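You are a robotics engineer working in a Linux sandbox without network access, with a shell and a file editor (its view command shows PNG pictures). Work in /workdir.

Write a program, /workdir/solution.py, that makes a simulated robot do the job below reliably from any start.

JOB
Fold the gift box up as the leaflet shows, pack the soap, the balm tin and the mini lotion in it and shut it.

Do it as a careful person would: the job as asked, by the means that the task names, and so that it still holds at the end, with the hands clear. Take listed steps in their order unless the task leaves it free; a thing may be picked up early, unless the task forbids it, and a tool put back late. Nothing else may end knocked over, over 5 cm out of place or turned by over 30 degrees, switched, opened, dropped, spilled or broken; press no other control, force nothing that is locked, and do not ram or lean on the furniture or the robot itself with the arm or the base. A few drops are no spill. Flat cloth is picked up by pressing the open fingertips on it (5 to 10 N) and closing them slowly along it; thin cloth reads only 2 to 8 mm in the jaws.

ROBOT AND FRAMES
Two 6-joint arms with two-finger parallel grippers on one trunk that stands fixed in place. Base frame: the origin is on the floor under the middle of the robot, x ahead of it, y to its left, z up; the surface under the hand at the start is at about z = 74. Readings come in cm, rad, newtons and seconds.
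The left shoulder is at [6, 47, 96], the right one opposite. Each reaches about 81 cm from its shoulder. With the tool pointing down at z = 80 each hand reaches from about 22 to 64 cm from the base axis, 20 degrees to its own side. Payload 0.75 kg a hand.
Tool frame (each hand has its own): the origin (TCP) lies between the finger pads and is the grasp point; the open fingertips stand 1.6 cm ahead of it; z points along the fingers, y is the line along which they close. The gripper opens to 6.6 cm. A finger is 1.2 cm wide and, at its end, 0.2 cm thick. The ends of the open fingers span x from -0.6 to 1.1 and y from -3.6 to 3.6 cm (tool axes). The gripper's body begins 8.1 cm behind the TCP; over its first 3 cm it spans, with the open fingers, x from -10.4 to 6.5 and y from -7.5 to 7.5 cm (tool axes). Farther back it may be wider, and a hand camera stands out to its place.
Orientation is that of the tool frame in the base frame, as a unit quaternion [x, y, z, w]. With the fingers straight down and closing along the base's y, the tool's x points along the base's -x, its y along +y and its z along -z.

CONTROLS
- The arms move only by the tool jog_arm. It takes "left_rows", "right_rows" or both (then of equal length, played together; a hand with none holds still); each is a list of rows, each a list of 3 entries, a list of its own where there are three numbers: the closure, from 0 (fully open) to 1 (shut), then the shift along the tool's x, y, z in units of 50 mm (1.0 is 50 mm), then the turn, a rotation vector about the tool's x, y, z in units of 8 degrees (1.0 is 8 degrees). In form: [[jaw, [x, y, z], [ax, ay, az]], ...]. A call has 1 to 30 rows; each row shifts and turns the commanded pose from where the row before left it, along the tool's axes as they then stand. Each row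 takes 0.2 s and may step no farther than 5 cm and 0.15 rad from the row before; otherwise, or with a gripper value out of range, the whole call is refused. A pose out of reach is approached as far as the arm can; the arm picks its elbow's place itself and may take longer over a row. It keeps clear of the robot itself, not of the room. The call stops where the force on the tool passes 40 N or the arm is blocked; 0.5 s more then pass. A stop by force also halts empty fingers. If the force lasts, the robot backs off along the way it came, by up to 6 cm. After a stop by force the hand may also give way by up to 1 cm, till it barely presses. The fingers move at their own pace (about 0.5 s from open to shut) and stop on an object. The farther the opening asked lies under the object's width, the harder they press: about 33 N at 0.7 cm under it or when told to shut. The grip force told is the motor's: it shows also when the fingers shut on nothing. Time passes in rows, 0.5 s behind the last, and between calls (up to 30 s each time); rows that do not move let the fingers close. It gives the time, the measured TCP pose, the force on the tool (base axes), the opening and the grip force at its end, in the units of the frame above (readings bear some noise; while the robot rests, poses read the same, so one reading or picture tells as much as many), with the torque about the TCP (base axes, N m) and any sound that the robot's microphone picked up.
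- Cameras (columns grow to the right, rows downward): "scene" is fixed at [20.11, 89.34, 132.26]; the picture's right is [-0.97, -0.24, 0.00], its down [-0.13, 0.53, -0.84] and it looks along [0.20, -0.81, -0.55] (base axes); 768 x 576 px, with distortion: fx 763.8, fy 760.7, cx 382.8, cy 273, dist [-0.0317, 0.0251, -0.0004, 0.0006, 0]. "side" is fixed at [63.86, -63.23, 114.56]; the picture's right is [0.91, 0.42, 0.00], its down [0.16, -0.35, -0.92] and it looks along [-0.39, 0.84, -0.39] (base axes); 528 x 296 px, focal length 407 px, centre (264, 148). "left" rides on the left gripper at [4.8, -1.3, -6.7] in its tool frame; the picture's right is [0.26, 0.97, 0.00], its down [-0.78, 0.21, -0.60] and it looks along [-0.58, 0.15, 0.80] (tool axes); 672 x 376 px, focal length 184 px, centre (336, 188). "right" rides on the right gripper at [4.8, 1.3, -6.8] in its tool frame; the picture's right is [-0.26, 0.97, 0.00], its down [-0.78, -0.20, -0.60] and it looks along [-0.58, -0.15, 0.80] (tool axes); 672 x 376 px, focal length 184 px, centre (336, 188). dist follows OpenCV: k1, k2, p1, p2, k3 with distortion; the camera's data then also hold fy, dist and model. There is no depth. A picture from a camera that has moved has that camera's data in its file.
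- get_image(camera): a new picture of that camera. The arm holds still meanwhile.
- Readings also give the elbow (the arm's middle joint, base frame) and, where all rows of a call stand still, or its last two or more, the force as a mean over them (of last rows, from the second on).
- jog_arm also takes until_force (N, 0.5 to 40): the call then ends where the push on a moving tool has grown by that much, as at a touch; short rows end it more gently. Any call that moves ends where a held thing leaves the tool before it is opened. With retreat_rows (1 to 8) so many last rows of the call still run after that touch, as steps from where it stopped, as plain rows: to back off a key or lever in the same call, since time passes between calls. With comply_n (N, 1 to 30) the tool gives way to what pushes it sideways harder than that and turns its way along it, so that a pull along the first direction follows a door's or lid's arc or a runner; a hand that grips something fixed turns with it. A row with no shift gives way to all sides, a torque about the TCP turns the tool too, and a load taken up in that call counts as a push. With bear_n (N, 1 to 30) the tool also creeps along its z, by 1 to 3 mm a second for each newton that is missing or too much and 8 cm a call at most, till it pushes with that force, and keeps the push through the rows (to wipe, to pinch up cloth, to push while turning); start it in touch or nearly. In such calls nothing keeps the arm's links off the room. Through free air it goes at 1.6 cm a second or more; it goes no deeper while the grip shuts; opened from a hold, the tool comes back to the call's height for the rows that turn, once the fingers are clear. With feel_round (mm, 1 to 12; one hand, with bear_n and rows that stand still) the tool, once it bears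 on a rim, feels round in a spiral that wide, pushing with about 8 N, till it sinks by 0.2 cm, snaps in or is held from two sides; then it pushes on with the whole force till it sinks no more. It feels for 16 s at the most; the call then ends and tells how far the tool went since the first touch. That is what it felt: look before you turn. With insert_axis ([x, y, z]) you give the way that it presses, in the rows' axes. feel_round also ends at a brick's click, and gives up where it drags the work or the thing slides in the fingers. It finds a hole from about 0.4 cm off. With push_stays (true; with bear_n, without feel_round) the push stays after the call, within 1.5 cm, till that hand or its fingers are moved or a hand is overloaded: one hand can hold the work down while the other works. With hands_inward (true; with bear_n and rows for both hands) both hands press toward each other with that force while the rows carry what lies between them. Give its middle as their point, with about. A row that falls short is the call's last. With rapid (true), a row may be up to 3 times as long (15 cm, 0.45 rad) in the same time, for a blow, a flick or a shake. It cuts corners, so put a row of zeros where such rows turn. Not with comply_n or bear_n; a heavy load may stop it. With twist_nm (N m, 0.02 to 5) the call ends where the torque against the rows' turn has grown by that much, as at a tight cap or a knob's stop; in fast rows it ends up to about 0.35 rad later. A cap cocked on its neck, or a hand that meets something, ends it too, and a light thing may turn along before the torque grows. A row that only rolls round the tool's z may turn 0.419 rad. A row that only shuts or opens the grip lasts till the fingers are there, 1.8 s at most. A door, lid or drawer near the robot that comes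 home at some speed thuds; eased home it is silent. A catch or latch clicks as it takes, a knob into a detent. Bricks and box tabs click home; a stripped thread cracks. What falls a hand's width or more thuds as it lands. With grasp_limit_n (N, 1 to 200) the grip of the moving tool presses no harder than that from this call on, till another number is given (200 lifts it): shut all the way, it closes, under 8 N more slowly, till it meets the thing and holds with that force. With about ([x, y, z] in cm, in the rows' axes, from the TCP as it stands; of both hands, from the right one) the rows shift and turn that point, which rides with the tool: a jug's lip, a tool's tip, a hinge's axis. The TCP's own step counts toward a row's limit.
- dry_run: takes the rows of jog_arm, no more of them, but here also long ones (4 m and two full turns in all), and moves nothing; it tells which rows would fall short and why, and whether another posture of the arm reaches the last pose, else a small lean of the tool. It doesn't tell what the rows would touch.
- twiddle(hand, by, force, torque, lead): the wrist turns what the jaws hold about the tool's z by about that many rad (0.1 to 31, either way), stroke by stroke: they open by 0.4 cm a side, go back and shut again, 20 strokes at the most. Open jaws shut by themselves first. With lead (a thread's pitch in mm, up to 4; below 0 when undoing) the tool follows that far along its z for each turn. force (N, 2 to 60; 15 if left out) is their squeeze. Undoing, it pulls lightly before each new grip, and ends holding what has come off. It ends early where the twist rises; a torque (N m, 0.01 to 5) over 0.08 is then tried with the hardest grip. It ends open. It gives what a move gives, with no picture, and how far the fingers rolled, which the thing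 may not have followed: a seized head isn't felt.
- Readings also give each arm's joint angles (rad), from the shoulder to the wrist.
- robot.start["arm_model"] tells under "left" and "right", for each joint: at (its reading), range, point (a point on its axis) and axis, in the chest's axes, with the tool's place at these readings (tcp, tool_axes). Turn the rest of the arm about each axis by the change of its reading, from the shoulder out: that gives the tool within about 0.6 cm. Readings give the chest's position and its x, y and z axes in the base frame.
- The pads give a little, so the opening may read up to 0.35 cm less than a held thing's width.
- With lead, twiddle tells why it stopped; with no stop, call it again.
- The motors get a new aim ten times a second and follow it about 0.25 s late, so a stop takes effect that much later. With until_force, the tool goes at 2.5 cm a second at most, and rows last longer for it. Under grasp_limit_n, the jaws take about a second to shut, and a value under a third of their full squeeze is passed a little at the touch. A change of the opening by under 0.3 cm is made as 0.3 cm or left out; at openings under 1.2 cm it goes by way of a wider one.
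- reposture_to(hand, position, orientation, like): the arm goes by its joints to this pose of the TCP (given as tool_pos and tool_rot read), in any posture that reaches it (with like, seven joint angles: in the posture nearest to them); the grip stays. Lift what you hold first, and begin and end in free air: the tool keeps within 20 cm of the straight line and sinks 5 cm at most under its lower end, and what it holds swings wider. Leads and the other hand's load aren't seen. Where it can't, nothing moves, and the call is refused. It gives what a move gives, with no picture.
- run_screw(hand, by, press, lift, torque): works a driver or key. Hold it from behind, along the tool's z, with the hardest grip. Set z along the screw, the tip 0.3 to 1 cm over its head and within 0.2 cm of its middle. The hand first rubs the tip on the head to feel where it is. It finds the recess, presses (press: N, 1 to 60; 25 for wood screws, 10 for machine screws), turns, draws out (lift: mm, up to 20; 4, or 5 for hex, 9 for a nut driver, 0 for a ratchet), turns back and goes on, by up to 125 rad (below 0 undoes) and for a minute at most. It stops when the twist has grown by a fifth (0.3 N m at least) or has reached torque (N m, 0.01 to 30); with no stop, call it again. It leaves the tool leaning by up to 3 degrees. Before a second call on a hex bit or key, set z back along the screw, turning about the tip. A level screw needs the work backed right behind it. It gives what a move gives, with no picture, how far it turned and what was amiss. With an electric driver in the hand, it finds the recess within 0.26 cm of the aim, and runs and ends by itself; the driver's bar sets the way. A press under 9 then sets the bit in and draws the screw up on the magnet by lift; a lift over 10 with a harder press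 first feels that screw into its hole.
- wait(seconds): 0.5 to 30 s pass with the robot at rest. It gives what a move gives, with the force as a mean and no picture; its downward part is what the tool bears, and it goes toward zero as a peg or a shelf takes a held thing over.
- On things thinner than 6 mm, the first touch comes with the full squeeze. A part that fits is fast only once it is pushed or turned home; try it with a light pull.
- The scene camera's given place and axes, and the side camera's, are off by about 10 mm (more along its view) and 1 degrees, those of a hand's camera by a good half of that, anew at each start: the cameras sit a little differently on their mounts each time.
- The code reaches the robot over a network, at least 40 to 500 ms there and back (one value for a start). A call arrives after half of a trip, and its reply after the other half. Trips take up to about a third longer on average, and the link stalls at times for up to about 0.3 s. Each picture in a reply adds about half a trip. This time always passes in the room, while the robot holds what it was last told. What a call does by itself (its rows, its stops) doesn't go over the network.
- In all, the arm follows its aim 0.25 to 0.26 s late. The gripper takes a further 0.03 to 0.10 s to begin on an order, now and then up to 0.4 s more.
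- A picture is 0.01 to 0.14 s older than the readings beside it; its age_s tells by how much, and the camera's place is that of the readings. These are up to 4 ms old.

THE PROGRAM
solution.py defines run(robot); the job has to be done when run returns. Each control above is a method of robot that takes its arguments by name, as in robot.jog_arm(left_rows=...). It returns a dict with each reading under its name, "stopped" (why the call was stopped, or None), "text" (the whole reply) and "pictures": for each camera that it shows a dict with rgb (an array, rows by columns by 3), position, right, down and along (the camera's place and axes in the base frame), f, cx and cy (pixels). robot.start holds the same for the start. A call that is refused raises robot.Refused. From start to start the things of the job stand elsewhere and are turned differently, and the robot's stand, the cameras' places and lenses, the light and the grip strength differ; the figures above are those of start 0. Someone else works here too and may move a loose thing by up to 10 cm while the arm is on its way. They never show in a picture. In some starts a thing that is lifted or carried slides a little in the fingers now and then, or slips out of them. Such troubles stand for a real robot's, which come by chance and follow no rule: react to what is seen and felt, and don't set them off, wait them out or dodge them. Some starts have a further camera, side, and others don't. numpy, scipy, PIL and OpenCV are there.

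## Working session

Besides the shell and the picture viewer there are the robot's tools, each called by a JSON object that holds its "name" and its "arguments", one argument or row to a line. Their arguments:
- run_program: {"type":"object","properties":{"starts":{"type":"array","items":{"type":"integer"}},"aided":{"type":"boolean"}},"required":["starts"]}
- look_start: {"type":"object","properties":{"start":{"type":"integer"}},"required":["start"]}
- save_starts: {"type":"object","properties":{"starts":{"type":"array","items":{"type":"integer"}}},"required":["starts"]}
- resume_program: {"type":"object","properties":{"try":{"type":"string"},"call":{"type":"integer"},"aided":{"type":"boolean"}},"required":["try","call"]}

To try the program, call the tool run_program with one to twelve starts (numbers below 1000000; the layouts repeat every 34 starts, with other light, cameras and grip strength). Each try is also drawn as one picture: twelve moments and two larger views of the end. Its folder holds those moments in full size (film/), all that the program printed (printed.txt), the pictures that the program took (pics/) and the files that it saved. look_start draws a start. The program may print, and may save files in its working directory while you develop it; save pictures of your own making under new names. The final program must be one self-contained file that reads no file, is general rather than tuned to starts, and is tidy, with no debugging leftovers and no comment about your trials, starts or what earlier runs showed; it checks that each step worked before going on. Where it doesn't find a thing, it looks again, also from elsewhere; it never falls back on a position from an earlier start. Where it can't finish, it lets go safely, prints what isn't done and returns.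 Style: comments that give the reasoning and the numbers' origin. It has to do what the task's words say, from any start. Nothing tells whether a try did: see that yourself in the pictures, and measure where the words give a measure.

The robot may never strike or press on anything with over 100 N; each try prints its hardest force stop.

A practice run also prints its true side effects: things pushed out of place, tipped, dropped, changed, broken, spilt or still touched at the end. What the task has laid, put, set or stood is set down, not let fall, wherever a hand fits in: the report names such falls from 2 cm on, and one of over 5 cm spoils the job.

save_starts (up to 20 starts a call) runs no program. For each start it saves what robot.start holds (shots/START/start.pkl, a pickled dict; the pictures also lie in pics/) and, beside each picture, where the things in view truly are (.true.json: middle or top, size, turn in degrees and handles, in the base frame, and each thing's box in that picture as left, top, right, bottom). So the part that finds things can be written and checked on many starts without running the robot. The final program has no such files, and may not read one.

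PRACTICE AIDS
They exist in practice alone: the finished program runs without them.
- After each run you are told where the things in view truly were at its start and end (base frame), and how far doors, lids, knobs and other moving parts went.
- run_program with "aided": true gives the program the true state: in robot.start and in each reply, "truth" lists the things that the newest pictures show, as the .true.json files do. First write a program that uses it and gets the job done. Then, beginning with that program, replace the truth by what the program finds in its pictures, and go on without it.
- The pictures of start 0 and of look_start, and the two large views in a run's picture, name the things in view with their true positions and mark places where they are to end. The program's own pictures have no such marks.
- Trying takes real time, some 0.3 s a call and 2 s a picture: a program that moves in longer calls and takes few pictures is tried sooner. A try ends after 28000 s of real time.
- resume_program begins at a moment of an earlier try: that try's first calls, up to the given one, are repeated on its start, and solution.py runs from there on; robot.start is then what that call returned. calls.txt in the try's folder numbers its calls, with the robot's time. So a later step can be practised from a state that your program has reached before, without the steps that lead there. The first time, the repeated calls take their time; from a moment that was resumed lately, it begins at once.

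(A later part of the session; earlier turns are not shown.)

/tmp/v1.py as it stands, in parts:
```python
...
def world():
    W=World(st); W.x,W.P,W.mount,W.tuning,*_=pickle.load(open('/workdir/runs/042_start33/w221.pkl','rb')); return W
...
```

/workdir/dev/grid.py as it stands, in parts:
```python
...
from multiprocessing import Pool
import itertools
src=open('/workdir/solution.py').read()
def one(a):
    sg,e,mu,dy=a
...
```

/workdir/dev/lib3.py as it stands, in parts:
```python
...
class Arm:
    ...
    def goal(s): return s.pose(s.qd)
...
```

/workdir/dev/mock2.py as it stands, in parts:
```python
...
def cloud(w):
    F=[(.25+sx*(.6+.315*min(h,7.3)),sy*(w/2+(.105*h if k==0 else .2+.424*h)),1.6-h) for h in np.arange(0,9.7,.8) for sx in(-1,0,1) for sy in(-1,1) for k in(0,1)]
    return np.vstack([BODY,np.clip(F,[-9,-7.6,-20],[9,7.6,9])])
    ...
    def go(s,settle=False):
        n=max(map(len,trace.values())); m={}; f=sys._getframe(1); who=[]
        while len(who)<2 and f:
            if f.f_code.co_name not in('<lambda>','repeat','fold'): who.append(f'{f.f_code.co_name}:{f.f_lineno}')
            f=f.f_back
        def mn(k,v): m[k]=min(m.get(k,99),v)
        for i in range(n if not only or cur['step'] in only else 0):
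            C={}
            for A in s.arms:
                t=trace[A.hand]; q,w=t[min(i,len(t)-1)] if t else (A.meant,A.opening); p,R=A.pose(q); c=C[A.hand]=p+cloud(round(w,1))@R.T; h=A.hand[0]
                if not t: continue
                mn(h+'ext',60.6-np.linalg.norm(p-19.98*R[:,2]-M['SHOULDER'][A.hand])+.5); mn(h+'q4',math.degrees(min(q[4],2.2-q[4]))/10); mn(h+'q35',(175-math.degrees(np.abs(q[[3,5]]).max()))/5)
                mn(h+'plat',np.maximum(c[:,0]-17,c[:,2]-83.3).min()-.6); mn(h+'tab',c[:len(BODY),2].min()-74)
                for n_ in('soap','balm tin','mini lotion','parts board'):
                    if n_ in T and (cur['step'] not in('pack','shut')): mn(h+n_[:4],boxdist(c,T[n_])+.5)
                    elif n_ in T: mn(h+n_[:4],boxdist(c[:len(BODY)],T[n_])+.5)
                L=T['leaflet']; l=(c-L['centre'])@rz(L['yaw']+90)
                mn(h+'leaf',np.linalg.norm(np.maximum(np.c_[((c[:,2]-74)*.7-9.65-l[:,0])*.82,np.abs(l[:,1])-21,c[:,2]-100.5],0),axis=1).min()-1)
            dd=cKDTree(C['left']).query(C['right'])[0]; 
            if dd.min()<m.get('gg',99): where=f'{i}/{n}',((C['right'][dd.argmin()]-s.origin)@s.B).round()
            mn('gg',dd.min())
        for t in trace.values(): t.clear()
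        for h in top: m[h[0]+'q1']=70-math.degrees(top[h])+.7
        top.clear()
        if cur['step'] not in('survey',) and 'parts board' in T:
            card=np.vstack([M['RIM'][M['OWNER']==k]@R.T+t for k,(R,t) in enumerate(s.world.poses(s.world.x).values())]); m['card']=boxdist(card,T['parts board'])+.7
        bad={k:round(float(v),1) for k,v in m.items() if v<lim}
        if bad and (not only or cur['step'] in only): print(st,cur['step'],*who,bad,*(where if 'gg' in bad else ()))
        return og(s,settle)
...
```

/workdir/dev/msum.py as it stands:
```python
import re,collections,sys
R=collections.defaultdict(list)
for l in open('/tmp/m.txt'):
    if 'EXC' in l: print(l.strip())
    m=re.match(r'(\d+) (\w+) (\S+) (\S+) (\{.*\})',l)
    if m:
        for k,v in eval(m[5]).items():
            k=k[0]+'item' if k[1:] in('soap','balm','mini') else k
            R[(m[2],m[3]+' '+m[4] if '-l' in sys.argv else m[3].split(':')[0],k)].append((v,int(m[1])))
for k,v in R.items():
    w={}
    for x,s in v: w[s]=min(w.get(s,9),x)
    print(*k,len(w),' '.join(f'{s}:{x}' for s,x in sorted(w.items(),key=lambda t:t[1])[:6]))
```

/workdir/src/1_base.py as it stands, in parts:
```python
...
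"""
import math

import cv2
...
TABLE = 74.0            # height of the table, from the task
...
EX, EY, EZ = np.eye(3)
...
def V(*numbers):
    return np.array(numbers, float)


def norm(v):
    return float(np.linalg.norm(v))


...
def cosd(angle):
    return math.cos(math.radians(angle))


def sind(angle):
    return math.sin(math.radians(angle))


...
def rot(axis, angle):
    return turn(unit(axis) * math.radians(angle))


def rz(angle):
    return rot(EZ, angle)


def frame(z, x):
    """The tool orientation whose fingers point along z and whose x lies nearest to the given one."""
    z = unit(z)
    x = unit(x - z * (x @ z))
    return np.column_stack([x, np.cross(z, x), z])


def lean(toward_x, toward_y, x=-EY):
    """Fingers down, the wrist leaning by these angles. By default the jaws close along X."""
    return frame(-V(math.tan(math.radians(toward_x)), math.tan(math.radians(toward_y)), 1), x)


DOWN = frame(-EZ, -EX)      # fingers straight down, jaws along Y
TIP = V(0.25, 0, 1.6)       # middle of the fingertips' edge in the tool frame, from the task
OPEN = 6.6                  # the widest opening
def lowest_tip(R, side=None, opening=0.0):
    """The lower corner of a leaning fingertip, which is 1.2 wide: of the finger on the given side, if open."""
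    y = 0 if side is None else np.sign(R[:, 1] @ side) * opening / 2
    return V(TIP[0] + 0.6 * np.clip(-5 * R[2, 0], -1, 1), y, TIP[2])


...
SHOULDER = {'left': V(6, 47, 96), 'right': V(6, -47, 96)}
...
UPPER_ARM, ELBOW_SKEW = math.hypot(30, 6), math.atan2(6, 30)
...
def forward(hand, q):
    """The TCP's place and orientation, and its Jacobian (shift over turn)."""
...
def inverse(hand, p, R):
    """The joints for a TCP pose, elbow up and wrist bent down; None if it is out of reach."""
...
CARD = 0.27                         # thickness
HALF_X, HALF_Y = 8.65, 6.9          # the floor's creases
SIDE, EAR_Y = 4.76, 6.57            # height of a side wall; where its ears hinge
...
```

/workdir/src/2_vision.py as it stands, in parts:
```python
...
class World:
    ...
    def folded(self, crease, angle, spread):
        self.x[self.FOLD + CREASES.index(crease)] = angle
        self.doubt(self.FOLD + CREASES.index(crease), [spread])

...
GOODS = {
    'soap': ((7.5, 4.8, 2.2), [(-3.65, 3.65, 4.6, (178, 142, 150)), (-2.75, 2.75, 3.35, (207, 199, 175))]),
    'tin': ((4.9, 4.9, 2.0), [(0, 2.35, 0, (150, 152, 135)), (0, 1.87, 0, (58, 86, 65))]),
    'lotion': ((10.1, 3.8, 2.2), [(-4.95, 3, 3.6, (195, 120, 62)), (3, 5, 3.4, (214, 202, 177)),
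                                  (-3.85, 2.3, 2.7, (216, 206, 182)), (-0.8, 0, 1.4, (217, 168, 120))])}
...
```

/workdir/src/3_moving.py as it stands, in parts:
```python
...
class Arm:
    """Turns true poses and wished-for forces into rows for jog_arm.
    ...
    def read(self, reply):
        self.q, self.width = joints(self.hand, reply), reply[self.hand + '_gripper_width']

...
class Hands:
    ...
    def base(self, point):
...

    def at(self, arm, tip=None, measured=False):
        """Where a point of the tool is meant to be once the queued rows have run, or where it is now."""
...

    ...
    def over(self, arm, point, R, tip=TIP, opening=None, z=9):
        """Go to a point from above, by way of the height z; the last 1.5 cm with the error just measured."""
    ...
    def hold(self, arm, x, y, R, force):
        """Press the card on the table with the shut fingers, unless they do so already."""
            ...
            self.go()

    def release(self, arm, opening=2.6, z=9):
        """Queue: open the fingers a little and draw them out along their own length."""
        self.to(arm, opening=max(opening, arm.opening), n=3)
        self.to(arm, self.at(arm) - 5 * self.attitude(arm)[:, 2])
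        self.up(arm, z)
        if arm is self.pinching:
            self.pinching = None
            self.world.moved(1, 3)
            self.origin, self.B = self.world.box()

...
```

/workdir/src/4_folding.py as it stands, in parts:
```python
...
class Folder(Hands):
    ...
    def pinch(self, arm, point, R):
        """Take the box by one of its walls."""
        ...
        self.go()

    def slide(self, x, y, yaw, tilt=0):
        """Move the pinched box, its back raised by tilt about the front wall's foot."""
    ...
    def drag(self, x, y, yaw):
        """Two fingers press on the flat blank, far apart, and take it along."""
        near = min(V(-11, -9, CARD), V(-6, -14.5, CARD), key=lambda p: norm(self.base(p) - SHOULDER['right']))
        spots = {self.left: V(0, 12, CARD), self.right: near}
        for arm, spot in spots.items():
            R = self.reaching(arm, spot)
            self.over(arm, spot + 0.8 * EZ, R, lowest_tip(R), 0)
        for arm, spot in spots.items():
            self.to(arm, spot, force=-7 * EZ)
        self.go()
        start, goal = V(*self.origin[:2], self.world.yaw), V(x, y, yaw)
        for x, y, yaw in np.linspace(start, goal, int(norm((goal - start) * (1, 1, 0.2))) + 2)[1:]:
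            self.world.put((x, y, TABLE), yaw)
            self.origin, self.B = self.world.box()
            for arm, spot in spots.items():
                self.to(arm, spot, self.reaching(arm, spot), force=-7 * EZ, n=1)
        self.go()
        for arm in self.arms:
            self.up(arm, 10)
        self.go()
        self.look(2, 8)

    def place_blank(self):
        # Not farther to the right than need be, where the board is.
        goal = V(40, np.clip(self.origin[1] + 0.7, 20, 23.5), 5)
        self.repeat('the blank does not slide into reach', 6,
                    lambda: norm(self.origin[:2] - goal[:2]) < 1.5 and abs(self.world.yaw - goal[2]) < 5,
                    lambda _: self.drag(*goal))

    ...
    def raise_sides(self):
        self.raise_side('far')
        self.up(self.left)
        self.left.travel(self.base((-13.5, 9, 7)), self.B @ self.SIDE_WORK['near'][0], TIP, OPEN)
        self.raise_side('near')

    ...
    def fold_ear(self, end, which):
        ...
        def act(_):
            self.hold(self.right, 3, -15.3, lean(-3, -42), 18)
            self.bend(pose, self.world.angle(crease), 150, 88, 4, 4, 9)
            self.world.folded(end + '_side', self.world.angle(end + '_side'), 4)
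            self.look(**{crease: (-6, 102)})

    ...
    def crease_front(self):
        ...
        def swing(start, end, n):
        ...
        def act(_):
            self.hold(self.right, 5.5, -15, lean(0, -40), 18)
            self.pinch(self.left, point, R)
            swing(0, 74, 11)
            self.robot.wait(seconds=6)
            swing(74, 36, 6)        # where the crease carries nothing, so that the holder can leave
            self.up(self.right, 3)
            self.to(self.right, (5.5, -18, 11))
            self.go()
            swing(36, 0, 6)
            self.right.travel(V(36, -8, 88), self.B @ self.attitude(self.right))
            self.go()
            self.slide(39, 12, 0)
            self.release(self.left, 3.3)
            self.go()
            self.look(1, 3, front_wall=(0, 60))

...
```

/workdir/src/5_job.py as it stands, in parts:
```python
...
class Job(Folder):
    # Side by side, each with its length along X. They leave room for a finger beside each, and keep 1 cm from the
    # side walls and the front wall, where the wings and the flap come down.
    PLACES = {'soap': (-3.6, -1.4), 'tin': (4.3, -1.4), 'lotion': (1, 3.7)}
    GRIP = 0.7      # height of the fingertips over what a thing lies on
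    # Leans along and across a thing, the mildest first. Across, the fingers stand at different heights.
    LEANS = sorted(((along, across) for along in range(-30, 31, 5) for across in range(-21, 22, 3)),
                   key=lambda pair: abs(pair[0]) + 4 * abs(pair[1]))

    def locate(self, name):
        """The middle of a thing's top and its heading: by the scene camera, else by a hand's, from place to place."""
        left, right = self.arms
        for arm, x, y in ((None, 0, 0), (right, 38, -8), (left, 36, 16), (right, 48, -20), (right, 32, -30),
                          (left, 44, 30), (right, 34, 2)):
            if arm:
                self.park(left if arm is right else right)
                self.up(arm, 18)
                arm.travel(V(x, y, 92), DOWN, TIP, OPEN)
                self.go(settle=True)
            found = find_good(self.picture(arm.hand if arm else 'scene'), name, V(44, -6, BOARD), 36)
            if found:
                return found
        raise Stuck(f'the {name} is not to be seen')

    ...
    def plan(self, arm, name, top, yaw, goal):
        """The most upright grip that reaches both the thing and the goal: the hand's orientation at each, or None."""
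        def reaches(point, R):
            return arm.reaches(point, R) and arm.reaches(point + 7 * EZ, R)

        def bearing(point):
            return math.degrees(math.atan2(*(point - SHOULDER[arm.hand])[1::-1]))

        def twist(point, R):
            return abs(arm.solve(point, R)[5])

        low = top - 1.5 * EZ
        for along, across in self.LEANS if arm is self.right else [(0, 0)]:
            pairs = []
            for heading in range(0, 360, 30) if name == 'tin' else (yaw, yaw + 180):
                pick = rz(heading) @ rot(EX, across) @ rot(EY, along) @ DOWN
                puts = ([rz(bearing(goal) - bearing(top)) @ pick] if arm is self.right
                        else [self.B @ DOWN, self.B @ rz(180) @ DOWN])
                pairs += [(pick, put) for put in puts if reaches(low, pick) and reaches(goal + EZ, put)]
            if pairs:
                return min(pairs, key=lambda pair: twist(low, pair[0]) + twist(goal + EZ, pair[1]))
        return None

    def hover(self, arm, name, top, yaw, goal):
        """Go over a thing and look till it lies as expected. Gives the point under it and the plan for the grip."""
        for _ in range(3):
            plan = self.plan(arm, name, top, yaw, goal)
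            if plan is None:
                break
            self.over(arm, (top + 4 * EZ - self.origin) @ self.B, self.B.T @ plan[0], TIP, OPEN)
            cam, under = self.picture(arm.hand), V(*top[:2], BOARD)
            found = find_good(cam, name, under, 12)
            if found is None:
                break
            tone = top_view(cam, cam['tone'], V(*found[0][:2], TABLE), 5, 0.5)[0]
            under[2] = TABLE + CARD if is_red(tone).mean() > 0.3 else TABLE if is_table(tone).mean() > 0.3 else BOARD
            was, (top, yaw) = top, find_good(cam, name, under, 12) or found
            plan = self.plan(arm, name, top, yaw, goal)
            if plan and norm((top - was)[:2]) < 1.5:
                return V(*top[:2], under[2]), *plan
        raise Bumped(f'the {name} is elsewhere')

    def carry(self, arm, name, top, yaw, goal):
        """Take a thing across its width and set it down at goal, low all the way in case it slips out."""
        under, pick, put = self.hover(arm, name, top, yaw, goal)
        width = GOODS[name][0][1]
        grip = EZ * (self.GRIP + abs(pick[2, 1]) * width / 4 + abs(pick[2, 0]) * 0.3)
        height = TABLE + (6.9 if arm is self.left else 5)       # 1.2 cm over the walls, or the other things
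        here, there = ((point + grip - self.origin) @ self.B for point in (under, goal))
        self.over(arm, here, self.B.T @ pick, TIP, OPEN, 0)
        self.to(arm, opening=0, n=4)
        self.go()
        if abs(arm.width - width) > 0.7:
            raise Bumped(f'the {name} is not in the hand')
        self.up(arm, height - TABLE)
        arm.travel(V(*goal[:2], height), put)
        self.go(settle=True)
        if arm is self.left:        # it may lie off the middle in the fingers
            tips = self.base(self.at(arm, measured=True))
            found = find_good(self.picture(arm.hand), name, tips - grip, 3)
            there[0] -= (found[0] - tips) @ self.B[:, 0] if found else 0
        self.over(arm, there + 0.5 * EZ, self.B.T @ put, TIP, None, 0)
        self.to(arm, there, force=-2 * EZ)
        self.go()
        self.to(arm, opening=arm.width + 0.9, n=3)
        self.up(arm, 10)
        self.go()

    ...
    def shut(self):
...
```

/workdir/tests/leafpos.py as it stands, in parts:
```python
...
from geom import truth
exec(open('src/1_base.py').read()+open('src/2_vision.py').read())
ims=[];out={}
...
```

```bash
cd /workdir; cat > tests/holds.py <<'EOF'
import sys,re; sys.argv=['x']; exec(open('dev/mock2.py').read())
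exec(src); np.set_printoptions(precision=1,suppress=True,linewidth=200)
def ear(s,e):
    up,inw=V(s*cosd(82),0,sind(82)),V(-s*sind(82),0,cosd(82)); out=[]
    for a in list(np.linspace(-4,150,12)):
        al=e*EY*cosd(a)+inw*sind(a); p=V(s*HALF_X,e*EAR_Y,.135)+2.7*up+4.5*al; R=frame(al*sind(11)-up*cosd(11),s*al); out.append((p,R,0))
        if a==-4 or abs(a-94)<2: out+=[(p+EZ*d,R,4 if a<0 else 2.3) for d in(0,3,6.5)]
    return out
hinge,point,R0=V(0,-HALF_Y,.135),V(-8.9,0,1.9),rot(EY,-4)@lean(0,36)
PH={'nf':ear(-1,-1),'ff':ear(1,-1),'backs':ear(1,1)+ear(-1,1),'tilt':[(hinge+rot(EX,a)@(point-hinge),rot(EX,a)@R0,0) for a in np.linspace(0,74,9)]+[(point+EZ*d,R0,3.6) for d in(0,3,7)]}
TREE={k:cKDTree(np.vstack([p-R@TIP+cloud(w)@R.T for p,R,w in v])) for k,v in PH.items()}
STIFF=Arm.STIFFNESS
def q1m(p,R,tip,F):
    q=inverse('right',p-R@tip,R)
    if q is None: return -9,0
    J=forward('right',q)[2]; f=V(0,0,-F); c=q+V(0,-.0062-.028*math.sin(q[1]+ELBOW_SKEW)+.013,0,0,0,0)+J.T@np.r_[f,np.cross(R@tip,f)]/100/STIFF
    return 70-math.degrees(c[1]),min(math.degrees(q[4]),(175-math.degrees(abs(q[[3,5]]).max())))
res=[]
for X in(-6,-3,0,3,6):
  for Y in(-15.5,-13.5):
    for lam in(20,25,30,34,38,42):
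      for az in range(-150,-59,15):
        for phi in range(0,360,30):
            d=V(cosd(az),sind(az),0); R=frame(-EZ*cosd(lam)-d*sind(lam),d)@rz(phi); tip=lowest_tip(R); c=V(X,Y,.27)-R@tip+cloud(0)@R.T
            body=c[c[:,1]<-20.5]; low=body[:,2].min()-3
            if low<.3: continue
            m=[q1m(V(x,y,74)+rz(yw)@V(X,Y,.27),rz(yw)@R,tip,15) for x,y,yw in((40.5,23,7),(39.3,19.3,2))]
            if min(a for a,_ in m)<1 or min(b for _,b in m)<16: continue
            b=V(39.3,20,74)+c@rz(2).T; plat=np.maximum(b[:,0]-17,b[:,2]-83.3).min()
            if plat<2: continue
            res.append(((X,Y,lam,az,phi),round(low,1),round(m[0][0],1),round(m[1][1]),{k:round(t.query(c,distance_upper_bound=6)[0].min(),1) for k,t in TREE.items()}))
print(len(res))
for ks in(['nf'],['ff'],['tilt'],['nf','ff'],['nf','tilt'],['ff','tilt'],['nf','ff','tilt']):
    print(ks)
    for r in sorted(res,key=lambda r:-min(min(r[4][k] for k in ks),2*r[1]+.5,r[2]))[:4]: print('  ',r[:4],{k:float(v) for k,v in r[4].items()})
EOF
time python3 tests/holds.py
```

```text
1328
['nf']
   ((3, -15.5, 30, -105, 150), np.float64(1.2), 2.4, 33) {'nf': 2.9, 'ff': 0.2, 'backs': inf, 'tilt': 1.4}
   ((0, -15.5, 30, -90, 180), np.float64(1.6), 3.6, 39) {'nf': 2.1, 'ff': 2.2, 'backs': inf, 'tilt': 0.5}
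   ((3, -15.5, 34, -105, 150), np.float64(0.8), 4.9, 28) {'nf': 3.4, 'ff': 0.9, 'backs': inf, 'tilt': 1.1}
   ((0, -15.5, 34, -105, 150), np.float64(0.8), 10.4, 24) {'nf': 2.0, 'ff': 2.1, 'backs': inf, 'tilt': 0.8}
['ff']
   ((-6, -15.5, 20, -150, 210), np.float64(4.2), 12.6, 41) {'nf': 0.1, 'ff': inf, 'backs': 4.5, 'tilt': 0.1}
   ((-6, -15.5, 20, -150, 180), np.float64(3.3), 12.3, 39) {'nf': 0.0, 'ff': inf, 'backs': inf, 'tilt': 0.1}
   ((-6, -15.5, 20, -135, 210), np.float64(2.8), 13.7, 36) {'nf': 0.0, 'ff': inf, 'backs': 5.0, 'tilt': 0.1}
   ((-6, -15.5, 20, -120, 240), np.float64(2.7), 13.9, 35) {'nf': 0.1, 'ff': inf, 'backs': inf, 'tilt': 0.1}
['tilt']
   ((6, -15.5, 34, -120, 150), np.float64(0.8), 1.9, 25) {'nf': 2.9, 'ff': 0.8, 'backs': inf, 'tilt': 2.3}
   ((3, -15.5, 34, -105, 0), np.float64(0.9), 3.8, 29) {'nf': 0.5, 'ff': 0.3, 'backs': inf, 'tilt': 1.5}
   ((3, -15.5, 34, -105, 90), np.float64(0.5), 4.6, 28) {'nf': 2.0, 'ff': 0.4, 'backs': inf, 'tilt': 1.5}
   ((3, -15.5, 34, -105, 180), np.float64(0.6), 4.6, 29) {'nf': 2.3, 'ff': 1.5, 'backs': inf, 'tilt': 1.5}
['nf', 'ff']
   ((0, -15.5, 30, -90, 180), np.float64(1.6), 3.6, 39) {'nf': 2.1, 'ff': 2.2, 'backs': inf, 'tilt': 0.5}
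   ((0, -15.5, 34, -105, 150), np.float64(0.8), 10.4, 24) {'nf': 2.0, 'ff': 2.1, 'backs': inf, 'tilt': 0.8}
   ((-3, -15.5, 34, -75, 180), np.float64(0.6), 4.5, 44) {'nf': 1.7, 'ff': 2.2, 'backs': inf, 'tilt': 0.3}
   ((0, -15.5, 34, -90, 180), np.float64(0.6), 5.3, 36) {'nf': 2.9, 'ff': 2.8, 'backs': inf, 'tilt': 0.3}
['nf', 'tilt']
   ((6, -15.5, 34, -120, 150), np.float64(0.8), 1.9, 25) {'nf': 2.9, 'ff': 0.8, 'backs': inf, 'tilt': 2.3}
   ((3, -15.5, 34, -105, 90), np.float64(0.5), 4.6, 28) {'nf': 2.0, 'ff': 0.4, 'backs': inf, 'tilt': 1.5}
   ((3, -15.5, 34, -105, 180), np.float64(0.6), 4.6, 29) {'nf': 2.3, 'ff': 1.5, 'backs': inf, 'tilt': 1.5}
   ((6, -15.5, 34, -120, 90), np.float64(0.5), 2.0, 24) {'nf': 3.2, 'ff': 0.2, 'backs': inf, 'tilt': 2.7}
['ff', 'tilt']
   ((3, -15.5, 34, -105, 180), np.float64(0.6), 4.6, 29) {'nf': 2.3, 'ff': 1.5, 'backs': inf, 'tilt': 1.5}
   ((0, -15.5, 30, -90, 120), np.float64(0.6), 4.5, 38) {'nf': 1.7, 'ff': 1.3, 'backs': inf, 'tilt': 1.0}
   ((0, -15.5, 30, -105, 150), np.float64(1.2), 8.7, 29) {'nf': 1.4, 'ff': 1.4, 'backs': inf, 'tilt': 0.9}
   ((3, -15.5, 34, -105, 150), np.float64(0.8), 4.9, 28) {'nf': 3.4, 'ff': 0.9, 'backs': inf, 'tilt': 1.1}
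['nf', 'ff', 'tilt']
   ((3, -15.5, 34, -105, 180), np.float64(0.6), 4.6, 29) {'nf': 2.3, 'ff': 1.5, 'backs': inf, 'tilt': 1.5}
   ((0, -15.5, 30, -90, 120), np.float64(0.6), 4.5, 38) {'nf': 1.7, 'ff': 1.3, 'backs': inf, 'tilt': 1.0}
   ((0, -15.5, 30, -105, 150), np.float64(1.2), 8.7, 29) {'nf': 1.4, 'ff': 1.4, 'backs': inf, 'tilt': 0.9}
   ((3, -15.5, 34, -105, 150), np.float64(0.8), 4.9, 28) {'nf': 3.4, 'ff': 0.9, 'backs': inf, 'tilt': 1.1}
real	0m7.:00s
user	0m8.141s
sys	0m0.036s
```

```bash
cd /workdir; python3 - <<'EOF'
s=open('src/4_folding.py').read()
s=s.replace("""        near = min(V(-11, -9, CARD), V(-6, -14.5, CARD), key=lambda p: norm(self.base(p) - SHOULDER['right']))
        spots = {self.left: V(0, 12, CARD), self.right: near}
""","""        # On the front strip, as near to the right shoulder as keeps the hand off the robot's own platform.
        along = next((X for X in (-6, -3, 0, 3) if self.base((X, -14.5, 0))[0] > 30), 6)
        spots = {self.left: V(0, 12, CARD), self.right: V(along, -14.5, CARD)}
""")
s=s.replace("np.clip(self.origin[1] + 0.7, 20, 23.5), 5)","np.clip(self.origin[1] + 0.7, 20, 22), 5)").replace("norm(self.origin[:2] - goal[:2]) < 1.5 and abs(self.world.yaw - goal[2]) < 5","norm(self.origin[:2] - goal[:2]) < 1 and abs(self.world.yaw - goal[2]) < 4")
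s=s.replace("self.hold(self.right, 3, -15.3, lean(-3, -42), 18)","self.hold(self.right, 0, -15.4, lean(0, -34), 18)")
s=s.replace("""            self.hold(self.right, 5.5, -15, lean(0, -40), 18)
            self.pinch(self.left, point, R)
""","""            self.over(self.left, point + 7 * EZ, R)
            self.hold(self.right, 5.5, -15.3, lean(-16, -31), 15)
            self.pinch(self.left, point, R)
""").replace("self.slide(39, 12, 0)","self.slide(38, 12.5, 15)")
s=s.replace("""            swing(36, 0, 6)
""","""            swing(36, 0, 6)
            self.world.folded('front_wall', 30, 5)
""")
open('src/4_folding.py','w').write(s)
s=open('src/5_job.py').read()
a=s.index("    # Leans along and across"); b=s.index("    def locate")
s=s[:a]+'''    # For things at the end of the reach, the mildest first: the hand's lean along the thing and across it, and a
    # skew of the jaws, which turn the thing as they shut.
    GRIPS = sorted(itertools.product(range(-40, 41, 8), range(-12, 13, 6), range(-24, 25, 12)),
                   key=lambda grip: np.abs(grip) @ (1, 3, 1.5))

'''+s[b:]
a=s.index("        low = top - 1.5 * EZ"); b=s.index("    def hover")
s=s[:a]+'''        low, into_box = top - 1.5 * EZ, goal[2] > TABLE
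        for along, across, skew in self.GRIPS[:1] if into_box else self.GRIPS:
            if (GOODS[name][0][1] + 1.2 * abs(sind(skew))) / cosd(skew) > OPEN - 1:
                continue
            pairs = []
            for heading in range(0, 360, 30) if name == 'tin' else (yaw, yaw + 180):
                pick = rz(heading + skew) @ rot(EX, across) @ rot(EY, along) @ DOWN
                puts = ([self.B @ DOWN, self.B @ rz(180) @ DOWN] if into_box
                        else [rz(bearing(goal) - bearing(top)) @ pick])
                pairs += [(pick, put) for put in puts if reaches(low, pick) and reaches(goal + EZ, put)]
            if pairs:
                return min(pairs, key=lambda pair: twist(low, pair[0]) + twist(goal + EZ, pair[1]))
        return None

'''+s[b:]
s=s.replace("grip = EZ * (self.GRIP + abs(pick[2, 1]) * width / 4 + abs(pick[2, 0]) * 0.3)","grip = EZ * max(self.GRIP, 0.2 + abs(pick[2, 1]) * OPEN / 2 + abs(pick[2, 0]) * 0.6)")
s=s.replace("if abs(arm.width - width) > 0.7:","if not -0.7 < arm.width - width < 1.2:")
open('src/5_job.py','w').write(s)
s=open('src/1_base.py').read().replace("import math\n","import itertools\nimport math\n"); open('src/1_base.py','w').write(s)
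s=open('dev/mock2.py').read()
s=s.replace("def mn(k,v): m[k]=min(m.get(k,99),v)","def mn(k,v):\n            if v<m.get(k,99): m[k]=v; idx[k]=f'{i}/{n}'").replace("m={}; f=sys","m={}; idx={}; f=sys").replace("*(where if 'gg' in bad else ()))","*[idx.get(k,'') for k in bad],*(where[1:] if 'gg' in bad else ()))")
open('dev/mock2.py','w').write(s)
EOF
cat > dev/mall <<'EOF'
#!/bin/bash
cd /workdir; (python3 dev/mock2.py $(seq 0 16) -p "$@" > /tmp/m1.txt &  python3 dev/mock2.py $(seq 17 33) -p "$@" > /tmp/m2.txt; wait); cat /tmp/m1.txt /tmp/m2.txt > /tmp/m.txt; python3 dev/msum.py
EOF
chmod +x dev/mall; dev/mall; grep '^33 ' /tmp/m.txt | grep -v carry; grep 'carry right' /tmp/m.txt | grep -v '(0, 0)' | awk '{print $1,$4,$(NF-1),$NF}' | tr '\n' ';'
```

```text
raise_sides over lplat 34 0:0.5 1:0.5 2:0.5 3:0.5 4:0.5 5:0.5
fold_ears bend gg 34 0:0.1 1:0.1 2:0.1 3:0.1 4:0.1 5:0.1
crease_front swing gg 34 0:0.2 1:0.2 2:0.2 3:0.2 4:0.2 5:0.2
crease_front act lq4 34 0:1.1 1:1.1 2:1.1 3:1.1 4:1.1 5:1.1
crease_front act lplat 34 17:1.0 0:1.2 1:1.2 2:1.2 3:1.2 4:1.2
roll_front over lq4 34 0:1.1 1:1.1 2:1.1 3:1.1 4:1.1 5:1.1
fold_lid_tabs over lq4 34 0:0.7 1:0.7 2:0.7 3:0.7 4:0.7 5:0.7
roll_front over ritem 4 3:0.9 9:0.9 21:1.0 23:1.0
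roll_front act ritem 4 3:0.9 9:0.9 23:0.9 21:1.0
pack park rext 1 3:0.9
place_blank over card 3 7:0.9 5:1.0 11:1.2
place_blank drag card 3 7:0.9 5:1.0 11:1.2
survey park lext 1 13:1.0
33 raise_sides over:738 butt:963 {'lplat': 0.5} 11/20
33 fold_ears bend:901 act:1085 {'gg': 0.1} 10/24 [ -2. -13.  19.]
33 fold_ears bend:906 act:1085 {'gg': 0.9} 4/16 [ -2. -12.  16.]
33 fold_ears bend:901 act:1085 {'gg': 0.8} 1/24 [  2. -12.  16.]
33 fold_ears bend:906 act:1085 {'gg': 0.9} 4/15 [  2. -12.  16.]
33 crease_front swing:1104 act:1110 {'gg': 0.2} 9/11 [ -2. -13.  19.]
33 crease_front swing:1104 act:1112 {'gg': 0.3} 0/6 [ -2. -13.  19.]
33 crease_front act:1122 crease_front:1125 {'lq4': 1.1, 'lplat': 1.2} 6/7 3/7
33 roll_front over:738 hold:743 {'lq4': 1.1} 0/7
33 fold_lid_tabs over:738 bend:894 {'lq4': 0.7} 14/20
0 soap (-8, 0);0 tin (-8, 0);0 lotion (-8, 0);2 soap (-16, 6);3 soap (-16, 0);3 tin (-8, 0);3 lotion (8, 0);8 lotion (-16, 0);9 lotion (-8, 0);10 lotion (0, -6);19 soap (16, -12);22 lotion (0, -6);25 soap (-16, 0);28 lotion (-16, 0);29 tin (-8, 0);29 lotion (-39, -12);33 lotion (-16, 0);
```

```bash
cd /workdir; python3 - <<'EOF'
s=open('src/4_folding.py').read()
s=s.replace("lean(0, -34), 18)","lean(0, -34, EY), 18)").replace("self.hold(self.right, 5.5, -15.3, lean(-16, -31), 15)","self.hold(self.right, 5.5, -15.3, lean(-16, -31, EY), 15)")
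s=s.replace("self.base((-13.5, 9, 7))","self.base((-11.5, 9, 9))").replace("self.release(self.left, 3.3)","self.release(self.left, 3.3, back=0)").replace("self.slide(38, 12.5, 15)","self.slide(38.5, 12.5, 13)")
open('src/4_folding.py','w').write(s)
s=open('src/3_moving.py').read()
s=s.replace("def release(self, arm, opening=2.6, z=9):","def release(self, arm, opening=2.6, z=9, back=5):").replace("self.at(arm) - 5 * self.attitude","self.at(arm) - back * self.attitude")
open('src/3_moving.py','w').write(s)
EOF
python3 dev/mock2.py 33 23 -m | grep -v "'rext': 1.[3-9]}"
```

```text
33 raise_sides hold:745 act:1039 {'rq4': 2.0, 'rtab': 2.0} 4/5 4/5
33 raise_sides pry:993 act:1041 {'rq4': 2.0, 'rtab': 2.0} 0/9 0/9
33 raise_sides pry:999 act:1041 {'rq4': 2.0, 'rtab': 2.0} 1/7 1/7
33 raise_sides over:738 butt:963 {'lq4': 1.7, 'gg': 1.6} 16/19 15/19 [-8. -4. 15.]
33 raise_sides pry:993 act:1041 {'rq4': 2.0, 'rtab': 2.0, 'gg': 1.7} 0/9 0/9 8/9 [-9. -4. 15.]
33 raise_sides pry:999 act:1041 {'rq4': 2.0, 'rtab': 2.0, 'gg': 1.9} 0/7 0/7 0/7 [-9. -4. 15.]
33 raise_sides scoop:1012 act:1046 {'lplat': 1.4} 2/3
33 raise_sides overbend:1026 act:1056 {'lq4': 1.6} 3/10
33 raise_sides overbend:1032 act:1056 {'lq4': 1.4, 'lplat': 1.7} 10/13 10/13
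33 fold_ears over:738 hold:743 {'rq4': 2.0, 'rtab': 2.0} 0/58 0/58
33 fold_ears over:738 bend:894 {'lq4': 1.6} 0/39
33 fold_ears bend:901 act:1085 {'lq4': 1.8} 23/24
33 fold_ears bend:906 act:1085 {'lq4': 1.8} 0/16
33 crease_front swing:1104 act:1110 {'lq4': 1.8} 1/11
33 crease_front swing:1104 act:1116 {'lq4': 1.8} 3/6
33 crease_front slide:885 act:1120 {'lq4': 1.5, 'lplat': 1.9} 5/6 5/6
33 crease_front act:1122 crease_front:1125 {'lq4': 1.2, 'lplat': 1.9} 5/7 0/7
33 roll_front over:738 hold:743 {'lq4': 1.3} 0/7
33 roll_front over:738 act:1143 {'rsoap': 1.9} 0/1
33 roll_front act:1147 roll_front:1163 {'rsoap': 1.9} 0/5
33 roll_front act:1147 roll_front:1163 {'gg': 1.7} 4/5 [-2.  2. 11.]
33 roll_front act:1149 roll_front:1163 {'gg': 1.6} 3/4 [-2.  2. 11.]
33 roll_front rock:1170 act:1150 {'gg': 1.6} 4/5 [-2.  2. 11.]
33 fold_lid_tabs over:738 bend:894 {'lext': 1.3, 'lq4': 0.7} 14/20 14/20
33 fold_lid_tabs bend:901 act:1258 {'gg': 1.9} 23/24 [-4. -4. 21.]
23 place_blank drag:933 place_blank:942 {'card': 1.7} 
23 place_blank drag:936 place_blank:942 {'card': 1.7} 
23 raise_sides over:738 hold:743 {'card': 1.7} 
23 raise_sides over:738 hold:743 {'card': 1.7} 
23 raise_sides hold:745 act:1039 {'rtab': 2.0, 'card': 1.7} 4/5 
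23 raise_sides over:738 butt:963 {'card': 1.7} 
23 raise_sides over:738 butt:963 {'card': 1.7} 
23 raise_sides butt:965 pry:984 {'card': 1.7} 
23 raise_sides butt:973 pry:984 {'card': 1.7} 
23 raise_sides pry:993 act:1041 {'rtab': 2.0, 'card': 1.7} 0/9 
23 raise_sides pry:999 act:1041 {'rtab': 2.0, 'card': 1.7} 0/7 
23 raise_sides scoop:1012 act:1046 {'card': 1.7} 
23 raise_sides scoop:1016 act:1046 {'card': 1.7} 
23 raise_sides overbend:1026 act:1056 {'card': 1.7} 
23 raise_sides overbend:1032 act:1056 {'card': 1.7} 
23 raise_sides over:738 butt:963 {'lq4': 1.9, 'gg': 1.6, 'card': 1.7} 16/19 15/19  [-8. -4. 15.]
23 raise_sides over:738 butt:963 {'card': 1.7} 
23 raise_sides butt:965 pry:984 {'card': 1.7} 
23 raise_sides butt:973 pry:984 {'card': 1.7} 
23 raise_sides pry:993 act:1041 {'rtab': 2.0, 'gg': 1.7, 'card': 1.7} 0/9 8/9  [-9. -4. 15.]
23 raise_sides pry:999 act:1041 {'rtab': 2.0, 'gg': 1.9, 'card': 1.7} 0/7 0/7  [-9. -4. 15.]
23 raise_sides scoop:1012 act:1046 {'lplat': 1.4, 'card': 1.7} 2/3 
23 raise_sides scoop:1016 act:1046 {'card': 1.7} 
23 raise_sides overbend:1026 act:1056 {'lq4': 1.8, 'card': 1.7} 3/10 
23 raise_sides overbend:1032 act:1056 {'lq4': 1.6, 'lplat': 1.7, 'card': 1.7} 10/13 10/13 
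23 fold_ears over:738 hold:743 {'rtab': 2.0, 'card': 1.7} 0/58 
23 fold_ears over:738 hold:743 {'card': 1.7} 
23 fold_ears hold:745 act:1084 {'rsoap': 1.6, 'rbalm': 1.3, 'rpart': 1.7, 'card': 1.7} 3/4 3/4 3/4 
23 fold_ears over:738 bend:894 {'lq4': 1.8, 'card': 1.7} 0/37 
23 fold_ears over:738 bend:894 {'card': 1.7} 
23 fold_ears bend:896 act:1085 {'card': 1.7} 
23 fold_ears bend:898 act:1085 {'card': 1.7} 
23 fold_ears bend:901 act:1085 {'card': 1.7} 
23 fold_ears bend:906 act:1085 {'card': 1.7} 
23 fold_ears over:738 bend:894 {'card': 1.7} 
23 fold_ears over:738 bend:894 {'card': 1.7} 
23 fold_ears bend:896 act:1085 {'card': 1.7} 
23 fold_ears bend:898 act:1085 {'card': 1.7} 
23 fold_ears bend:901 act:1085 {'lq4': 1.6, 'card': 1.7} 23/24 
23 fold_ears bend:906 act:1085 {'lq4': 1.6, 'card': 1.7} 0/16 
23 fold_ears over:738 bend:894 {'card': 1.7} 
23 fold_ears over:738 bend:894 {'card': 1.7} 
23 fold_ears bend:896 act:1085 {'card': 1.7} 
23 fold_ears bend:898 act:1085 {'card': 1.7} 
23 fold_ears bend:901 act:1085 {'card': 1.7} 
23 fold_ears bend:906 act:1085 {'card': 1.7} 
23 fold_ears over:738 bend:894 {'card': 1.7} 
23 fold_ears over:738 bend:894 {'card': 1.7} 
23 fold_ears bend:896 act:1085 {'card': 1.7} 
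23 fold_ears bend:898 act:1085 {'card': 1.7} 
23 fold_ears bend:901 act:1085 {'card': 1.7} 
23 fold_ears bend:906 act:1085 {'card': 1.7} 
23 crease_front over:738 act:1107 {'card': 1.7} 
23 crease_front over:738 act:1107 {'card': 1.7} 
23 crease_front over:738 hold:743 {'rsoap': 1.6, 'rbalm': 1.3, 'rpart': 1.7, 'card': 1.7} 0/15 0/15 0/15 
23 crease_front over:738 hold:743 {'card': 1.7} 
23 crease_front hold:745 act:1108 {'rsoap': 1.6, 'card': 1.7} 2/3 
23 crease_front over:738 pinch:873 {'card': 1.7} 
23 crease_front over:738 pinch:873 {'card': 1.7} 
23 crease_front pinch:876 act:1109 {'card': 1.7} 
23 crease_front swing:1104 act:1110 {'lq4': 1.9, 'card': 1.7} 1/11 
23 crease_front swing:1104 act:1112 {'card': 1.7} 
23 crease_front act:1115 crease_front:1125 {'rsoap': 1.6, 'card': 1.7} 0/10 
23 crease_front swing:1104 act:1116 {'lq4': 1.8, 'card': 1.7} 3/6 
23 crease_front slide:885 act:1120 {'lq4': 1.5, 'lplat': 1.9} 7/8 7/8
23 crease_front act:1122 crease_front:1125 {'lq4': 1.2, 'lplat': 1.9} 5/7 0/7
23 roll_front over:738 hold:743 {'lq4': 1.3} 0/7
23 roll_front over:738 act:1143 {'rsoap': 1.0} 0/1
23 roll_front act:1147 roll_front:1163 {'rsoap': 0.9} 2/5
23 roll_front act:1147 roll_front:1163 {'rsoap': 1.5} 0/5
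23 roll_front act:1147 roll_front:1163 {'gg': 1.7} 4/5 [-2.  2. 11.]
23 roll_front act:1149 roll_front:1163 {'gg': 1.6} 3/4 [-2.  2. 11.]
23 roll_front rock:1170 act:1150 {'gg': 1.6} 4/5 [-2.  2. 11.]
23 fold_lid_tabs over:738 bend:894 {'lext': 1.3, 'lq4': 0.7} 14/20 14/20
23 fold_lid_tabs bend:901 act:1258 {'gg': 1.9} 23/24 [-4. -4. 21.]
23 pack park:761 pack_good:1393 {'rext': 1.2} 0/11
```

```bash
cd /workdir
dev/mk
```

```text
(no output)
```

{"name": "run_program", "arguments": {
  "starts": [33,23,8],
  "aided": true
}}

```text
start 33: the program ran to its end; ended at 297 s after 205 calls; force stops 0; side effects: none; picture: runs/045_start33/film.png
truly, at the start (base frame, cm): gift box middle [36.6, 10.9, 74.1], turned -13.0 degrees; soap middle [41.5, -20.7, 75.9], turned 107.0 degrees; gift box inside top [36.7, 11.1, 74.3], turned -13.0 degrees; balm tin middle [50.0, -18.1, 75.8], turned 91.0 degrees; mini lotion middle [58.8, -17.5, 75.9], turned -174.0 degrees; gift box front wall middle [34.5, 1.8, 74.1], turned to -0.0 degrees (shut 90.0, open 0.0); gift box left side middle [25.9, 13.5, 74.1], turned to 0.0 degrees (shut 90.0, open 0.0); gift box wall top middle [33.8, -0.8, 74.1], turned to -0.0 degrees (shut 90.0, open 0.0); gift box back wall middle [38.8, 20.0, 74.1], turned to -0.0 degrees (shut 90.0, open 0.0); gift box left front ear middle [23.7, 4.2, 74.1], turned to -0.0 degrees (shut 90.0, open 0.0); gift box inner wall middle [33.2, -3.5, 74.1], turned to 0.0 degrees (shut 90.0, open 0.0); gift box left back ear middle [28.0, 22.5, 74.1], turned to 0.0 degrees (shut 90.0, open 0.0); gift box right side middle [47.4, 8.4, 74.1], turned to 0.0 degrees (shut 90.0, open 0.0); gift box right front ear middle [45.2, -0.9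, 74.1], turned to -0.0 degrees (shut 90.0, open 0.0); gift box right back ear middle [49.5, 17.4, 74.1], turned to 0.0 degrees (shut 90.0, open 0.0); gift box lid middle [40.8, 28.5, 74.1], turned to -0.0 degrees (shut 90.0, open 0.0)
truly, at the end (base frame, cm): gift box middle [33.7, 20.0, 74.2], turned 3.0 degrees; soap middle [41.5, -20.7, 75.9], turned 107.0 degrees; gift box inside top [33.7, 20.2, 74.3], turned 3.0 degrees; balm tin middle [50.0, -18.1, 75.8], turned 91.0 degrees; mini lotion middle [58.8, -17.5, 75.9], turned -174.0 degrees; gift box right back ear middle [42.2, 29.8, 76.5], turned to -1.0 degrees (shut 90.0, open 0.0); gift box back wall middle [33.1, 29.3, 74.2], turned to -0.0 degrees (shut 90.0, open 0.0); gift box lid middle [32.6, 38.1, 74.2], turned to 0.0 degrees (shut 90.0, open 0.0); gift box right side middle [42.7, 20.5, 76.5], turned to 81.4 degrees (shut 90.0, open 0.0); gift box right lid wing middle [42.6, 39.0, 74.2], turned to 0.1 degrees (shut 90.0, open 0.0); gift box left lid wing middle [22.6, 37.8, 74.2], turned to 0.2 degrees (shut 90.0, open 0.0); gift box left back ear middle [22.1, 28.7, 74.2], turned to 0.0 degrees (shut 90.0, open 0.0); gift box lid flap middle [32.2, 46.5, 74.1], turned to -0.0 degrees (shut 90.0, open 0.0); gift box left side middle [22.6, 19.4, 74.2], turned to 0.0 degrees (shut 90.0, open 0.0); gift box right front ear middle [43.2, 11.1, 76.5], turned to -0.9 degrees (shut 90.0, open 0.0); gift box front wall middle [34.2, 10.7, 74.2], turned to 0.2 degrees (shut 90.0, open 0.0)
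truly, parts that move: gift box front wall turns from 90 (shut) to 0 (open) degrees: -0 at the start, -0 to 1 on the way, 0.2 at the end; gift box left side turns from 90 (shut) to 0 (open) degrees: 0 at the start, 0 to 0 on the way, 0 at the end; gift box wall top turns from 90 (shut) to 0 (open) degrees: -0 at the start, -0.2 to -0 on the way, -0.2 at the end; gift box back wall turns from 90 (shut) to 0 (open) degrees: -0 at the start, -0.1 to -0 on the way, -0 at the end; gift box left front ear turns from 90 (shut) to 0 (open) degrees: -0 at the start, -0 to 1.2 on the way, 1 at the end; gift box inner wall turns from 90 (shut) to 0 (open) degrees: 0 at the start, 0 to 0.3 on the way, 0.2 at the end; gift box left back ear turns from 90 (shut) to 0 (open) degrees: 0 at the start, 0 to 0 on the way, 0 at the end; gift box right side turns from 90 (shut) to 0 (open) degrees: 0 at the start, 0 to 136.7 on the way, 81.4 at the end
stopped at raise_sides the near side does not stay folded

start 23: the program ran to its end; ended at 422 s after 244 calls; force stops 2, the hardest at 40 N; side effects: none; picture: runs/045_start23/film.png
truly, at the start (base frame, cm): gift box middle [33.5, 26.5, 74.1], turned 2.0 degrees; soap middle [44.6, -3.6, 75.9], turned -41.0 degrees; gift box inside top [33.5, 26.7, 74.3], turned 2.0 degrees; balm tin middle [38.8, -10.3, 75.8], turned -57.0 degrees; mini lotion middle [31.6, -15.5, 75.9], turned 38.0 degrees; parts board middle [38.2, -9.6, 74.4], turned -47.0 degrees; gift box inner wall middle [34.0, 11.8, 74.1], turned to 0.0 degrees (shut 90.0, open 0.0); gift box right back ear middle [44.2, 36.2, 74.1], turned to 0.0 degrees (shut 90.0, open 0.0); gift box back wall middle [33.2, 35.8, 74.1], turned to -0.0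 degrees (shut 90.0, open 0.0); gift box wall top middle [33.9, 14.4, 74.1], turned to -0.0 degrees (shut 90.0, open 0.0); gift box right side middle [44.6, 26.9, 74.1], turned to 0.0 degrees (shut 90.0, open 0.0); gift box right lid wing middle [42.8, 45.3, 74.1], turned to 0.0 degrees (shut 90.0, open 0.0); gift box lid middle [32.8, 44.6, 74.1], turned to 0.0 degrees (shut 90.0, open 0.0); gift box front wall middle [33.8, 17.2, 74.1], turned to -0.0 degrees (shut 90.0, open 0.0); gift box left front ear middle [22.8, 16.6, 74.1], turned to -0.0 degrees (shut 90.0, open 0.0); gift box right front ear middle [44.9, 17.4, 74.1], turned to -0.0 degrees (shut 90.0, open 0.0)
truly, at the end (base frame, cm): gift box middle [36.2, 20.9, 74.2], turned 9.0 degrees; soap middle [44.7, -3.8, 75.9], turned -42.0 degrees; gift box inside top [36.2, 21.0, 74.3], turned 9.0 degrees; balm tin middle [38.8, -10.5, 75.8], turned -58.0 degrees; mini lotion middle [31.6, -15.6, 75.9], turned 37.0 degrees; gift box left side middle [25.3, 19.2, 74.2], turned to 0.8 degrees (shut 90.0, open 0.0); gift box left front ear middle [26.7, 9.8, 74.2], turned to 0.6 degrees (shut 90.0, open 0.0); gift box left back ear middle [23.9, 28.4, 74.2], turned to 0.1 degrees (shut 90.0, open 0.0); gift box front wall middle [37.6, 11.6, 74.2], turned to 0.3 degrees (shut 90.0, open 0.0); gift box wall top middle [38.0, 8.9, 74.2], turned to 0.8 degrees (shut 90.0, open 0.0); gift box back wall middle [34.9, 30.1, 74.2], turned to -0.0 degrees (shut 90.0, open 0.0); gift box inner wall middle [38.4, 6.3, 74.2], turned to 0.2 degrees (shut 90.0, open 0.0); gift box right side middle [45.0, 22.2, 76.6], turned to 86.1 degrees (shut 90.0, open 0.0); gift box left lid wing middle [23.6, 37.6, 74.2], turned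 to 0.2 degrees (shut 90.0, open 0.0); gift box right front ear middle [46.8, 12.9, 76.5], turned to -8.0 degrees (shut 90.0, open 0.0); gift box right back ear middle [44.0, 31.4, 76.5], turned to -8.2 degrees (shut 90.0, open 0.0)
truly, parts that move: gift box inner wall turns from 90 (shut) to 0 (open) degrees: 0 at the start, 0 to 0.2 on the way, 0.2 at the end; gift box right back ear turns from 90 (shut) to 0 (open) degrees: 0 at the start, -20.7 to 0.1 on the way, -8.2 at the end; gift box back wall turns from 90 (shut) to 0 (open) degrees: -0 at the start, -1.1 to 0.1 on the way, -0 at the end; gift box wall top turns from 90 (shut) to 0 (open) degrees: -0 at the start, -0.1 to 0.9 on the way, 0.8 at the end; gift box right side turns from 90 (shut) to 0 (open) degrees: 0 at the start, 0 to 145.2 on the way, 86.1 at the end; gift box right lid wing turns from 90 (shut) to 0 (open) degrees: 0 at the start, 0 to 0.1 on the way, 0.1 at the end; gift box lid turns from 90 (shut) to 0 (open) degrees: 0 at the start, -0.1 to 0.1 on the way, 0 at the end; gift box front wall turns from 90 (shut) to 0 (open) degrees: -0 at the start, -0 to 2.4 on the way, 0.3 at the end
stopped at raise_sides out of reach

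start 8: the program ran to its end; ended at 400 s after 226 calls; force stops 0; side effects: none; picture: runs/045_start8/film.png
truly, at the start (base frame, cm): gift box middle [49.1, 22.2, 74.1], turned 26.0 degrees; soap middle [41.8, -11.8, 75.9], turned 90.0 degrees; gift box inside top [49.0, 22.4, 74.3], turned 26.0 degrees; balm tin middle [50.6, -11.8, 75.8], turned 74.0 degrees; mini lotion middle [59.2, -13.8, 75.9], turned 169.0 degrees; gift box left side middle [39.1, 17.5, 74.1], turned to 0.0 degrees (shut 90.0, open 0.0); gift box left back ear middle [35.1, 25.8, 74.1], turned to 0.0 degrees (shut 90.0, open 0.0); gift box left front ear middle [43.2, 8.9, 74.1], turned to -0.0 degrees (shut 90.0, open 0.0); parts board middle [50.5, -12.8, 74.4], turned 84.0 degrees; gift box left lid wing middle [32.1, 34.5, 74.1], turned to 0.0 degrees (shut 90.0, open 0.0); gift box back wall middle [45.0, 30.6, 74.1], turned to -0.0 degrees (shut 90.0, open 0.0); gift box front wall middle [53.1, 13.8, 74.1], turned to -0.0 degrees (shut 90.0, open 0.0); gift box wall top middle [54.3, 11.3, 74.1], turned to -0.0 degrees (shut 90.0, open 0.0); gift box lid middle [41.3, 38.6, 74.1], turned to 0.0 degrees (shut 90.0, open 0.0); gift box inner wall middle [55.4, 8.9, 74.1], turned to 0.0 degrees (shut 90.0, open 0.0); gift box right side middle [59.1, 27.0, 74.1], turned to 0.0 degrees (shut 90.0, open 0.0)
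truly, at the end (base frame, cm): gift box middle [34.4, 21.6, 74.2], turned 6.0 degrees; soap middle [41.8, -11.8, 75.9], turned 90.0 degrees; gift box inside top [34.4, 21.8, 74.3], turned 6.0 degrees; balm tin middle [50.6, -11.8, 75.8], turned 74.0 degrees; mini lotion middle [59.2, -13.8, 75.9], turned 169.0 degrees; gift box right back ear middle [42.5, 31.8, 76.5], turned to -1.0 degrees (shut 90.0, open 0.0); gift box back wall middle [33.4, 30.9, 74.2], turned to 0.0 degrees (shut 90.0, open 0.0); gift box lid middle [32.5, 39.6, 74.2], turned to -0.0 degrees (shut 90.0, open 0.0); gift box wall top middle [35.7, 9.6, 74.2], turned to -0.0 degrees (shut 90.0, open 0.0); gift box inner wall middle [36.0, 6.9, 74.2], turned to 0.0 degrees (shut 90.0, open 0.0); gift box front wall middle [35.4, 12.3, 74.2], turned to 0.2 degrees (shut 90.0, open 0.0); gift box left front ear middle [24.4, 11.0, 74.2], turned to 1.0 degrees (shut 90.0, open 0.0); gift box right side middle [43.4, 22.5, 76.5], turned to 81.2 degrees (shut 90.0, open 0.0); gift box right lid wing middle [42.4, 41.0, 74.2], turned to 0.1 degrees (shut 90.0, open 0.0); gift box left lid wing middle [22.5, 38.8, 74.2], turned to 0.1 degrees (shut 90.0, open 0.0); gift box left back ear middle [22.5, 29.6, 74.2], turned to 0.1 degrees (shut 90.0, open 0.0)
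truly, parts that move: gift box left side turns from 90 (shut) to 0 (open) degrees: 0 at the start, 0 to 0.1 on the way, 0.1 at the end; gift box left back ear turns from 90 (shut) to 0 (open) degrees: 0 at the start, 0 to 0.1 on the way, 0.1 at the end; gift box left front ear turns from 90 (shut) to 0 (open) degrees: -0 at the start, -0 to 1.2 on the way, 1 at the end; gift box left lid wing turns from 90 (shut) to 0 (open) degrees: 0 at the start, 0 to 0.1 on the way, 0.1 at the end; gift box back wall turns from 90 (shut) to 0 (open) degrees: -0 at the start, -0.1 to -0 on the way, 0 at the end; gift box front wall turns from 90 (shut) to 0 (open) degrees: -0 at the start, -0 to 1 on the way, 0.2 at the end; gift box wall top turns from 90 (shut) to 0 (open) degrees: -0 at the start, -0.1 to -0 on the way, -0 at the end; gift box lid turns from 90 (shut) to 0 (open) degrees: 0 at the start, 0 to 0.1 on the way, -0 at the end
stopped at raise_sides the near side does not stay folded
```

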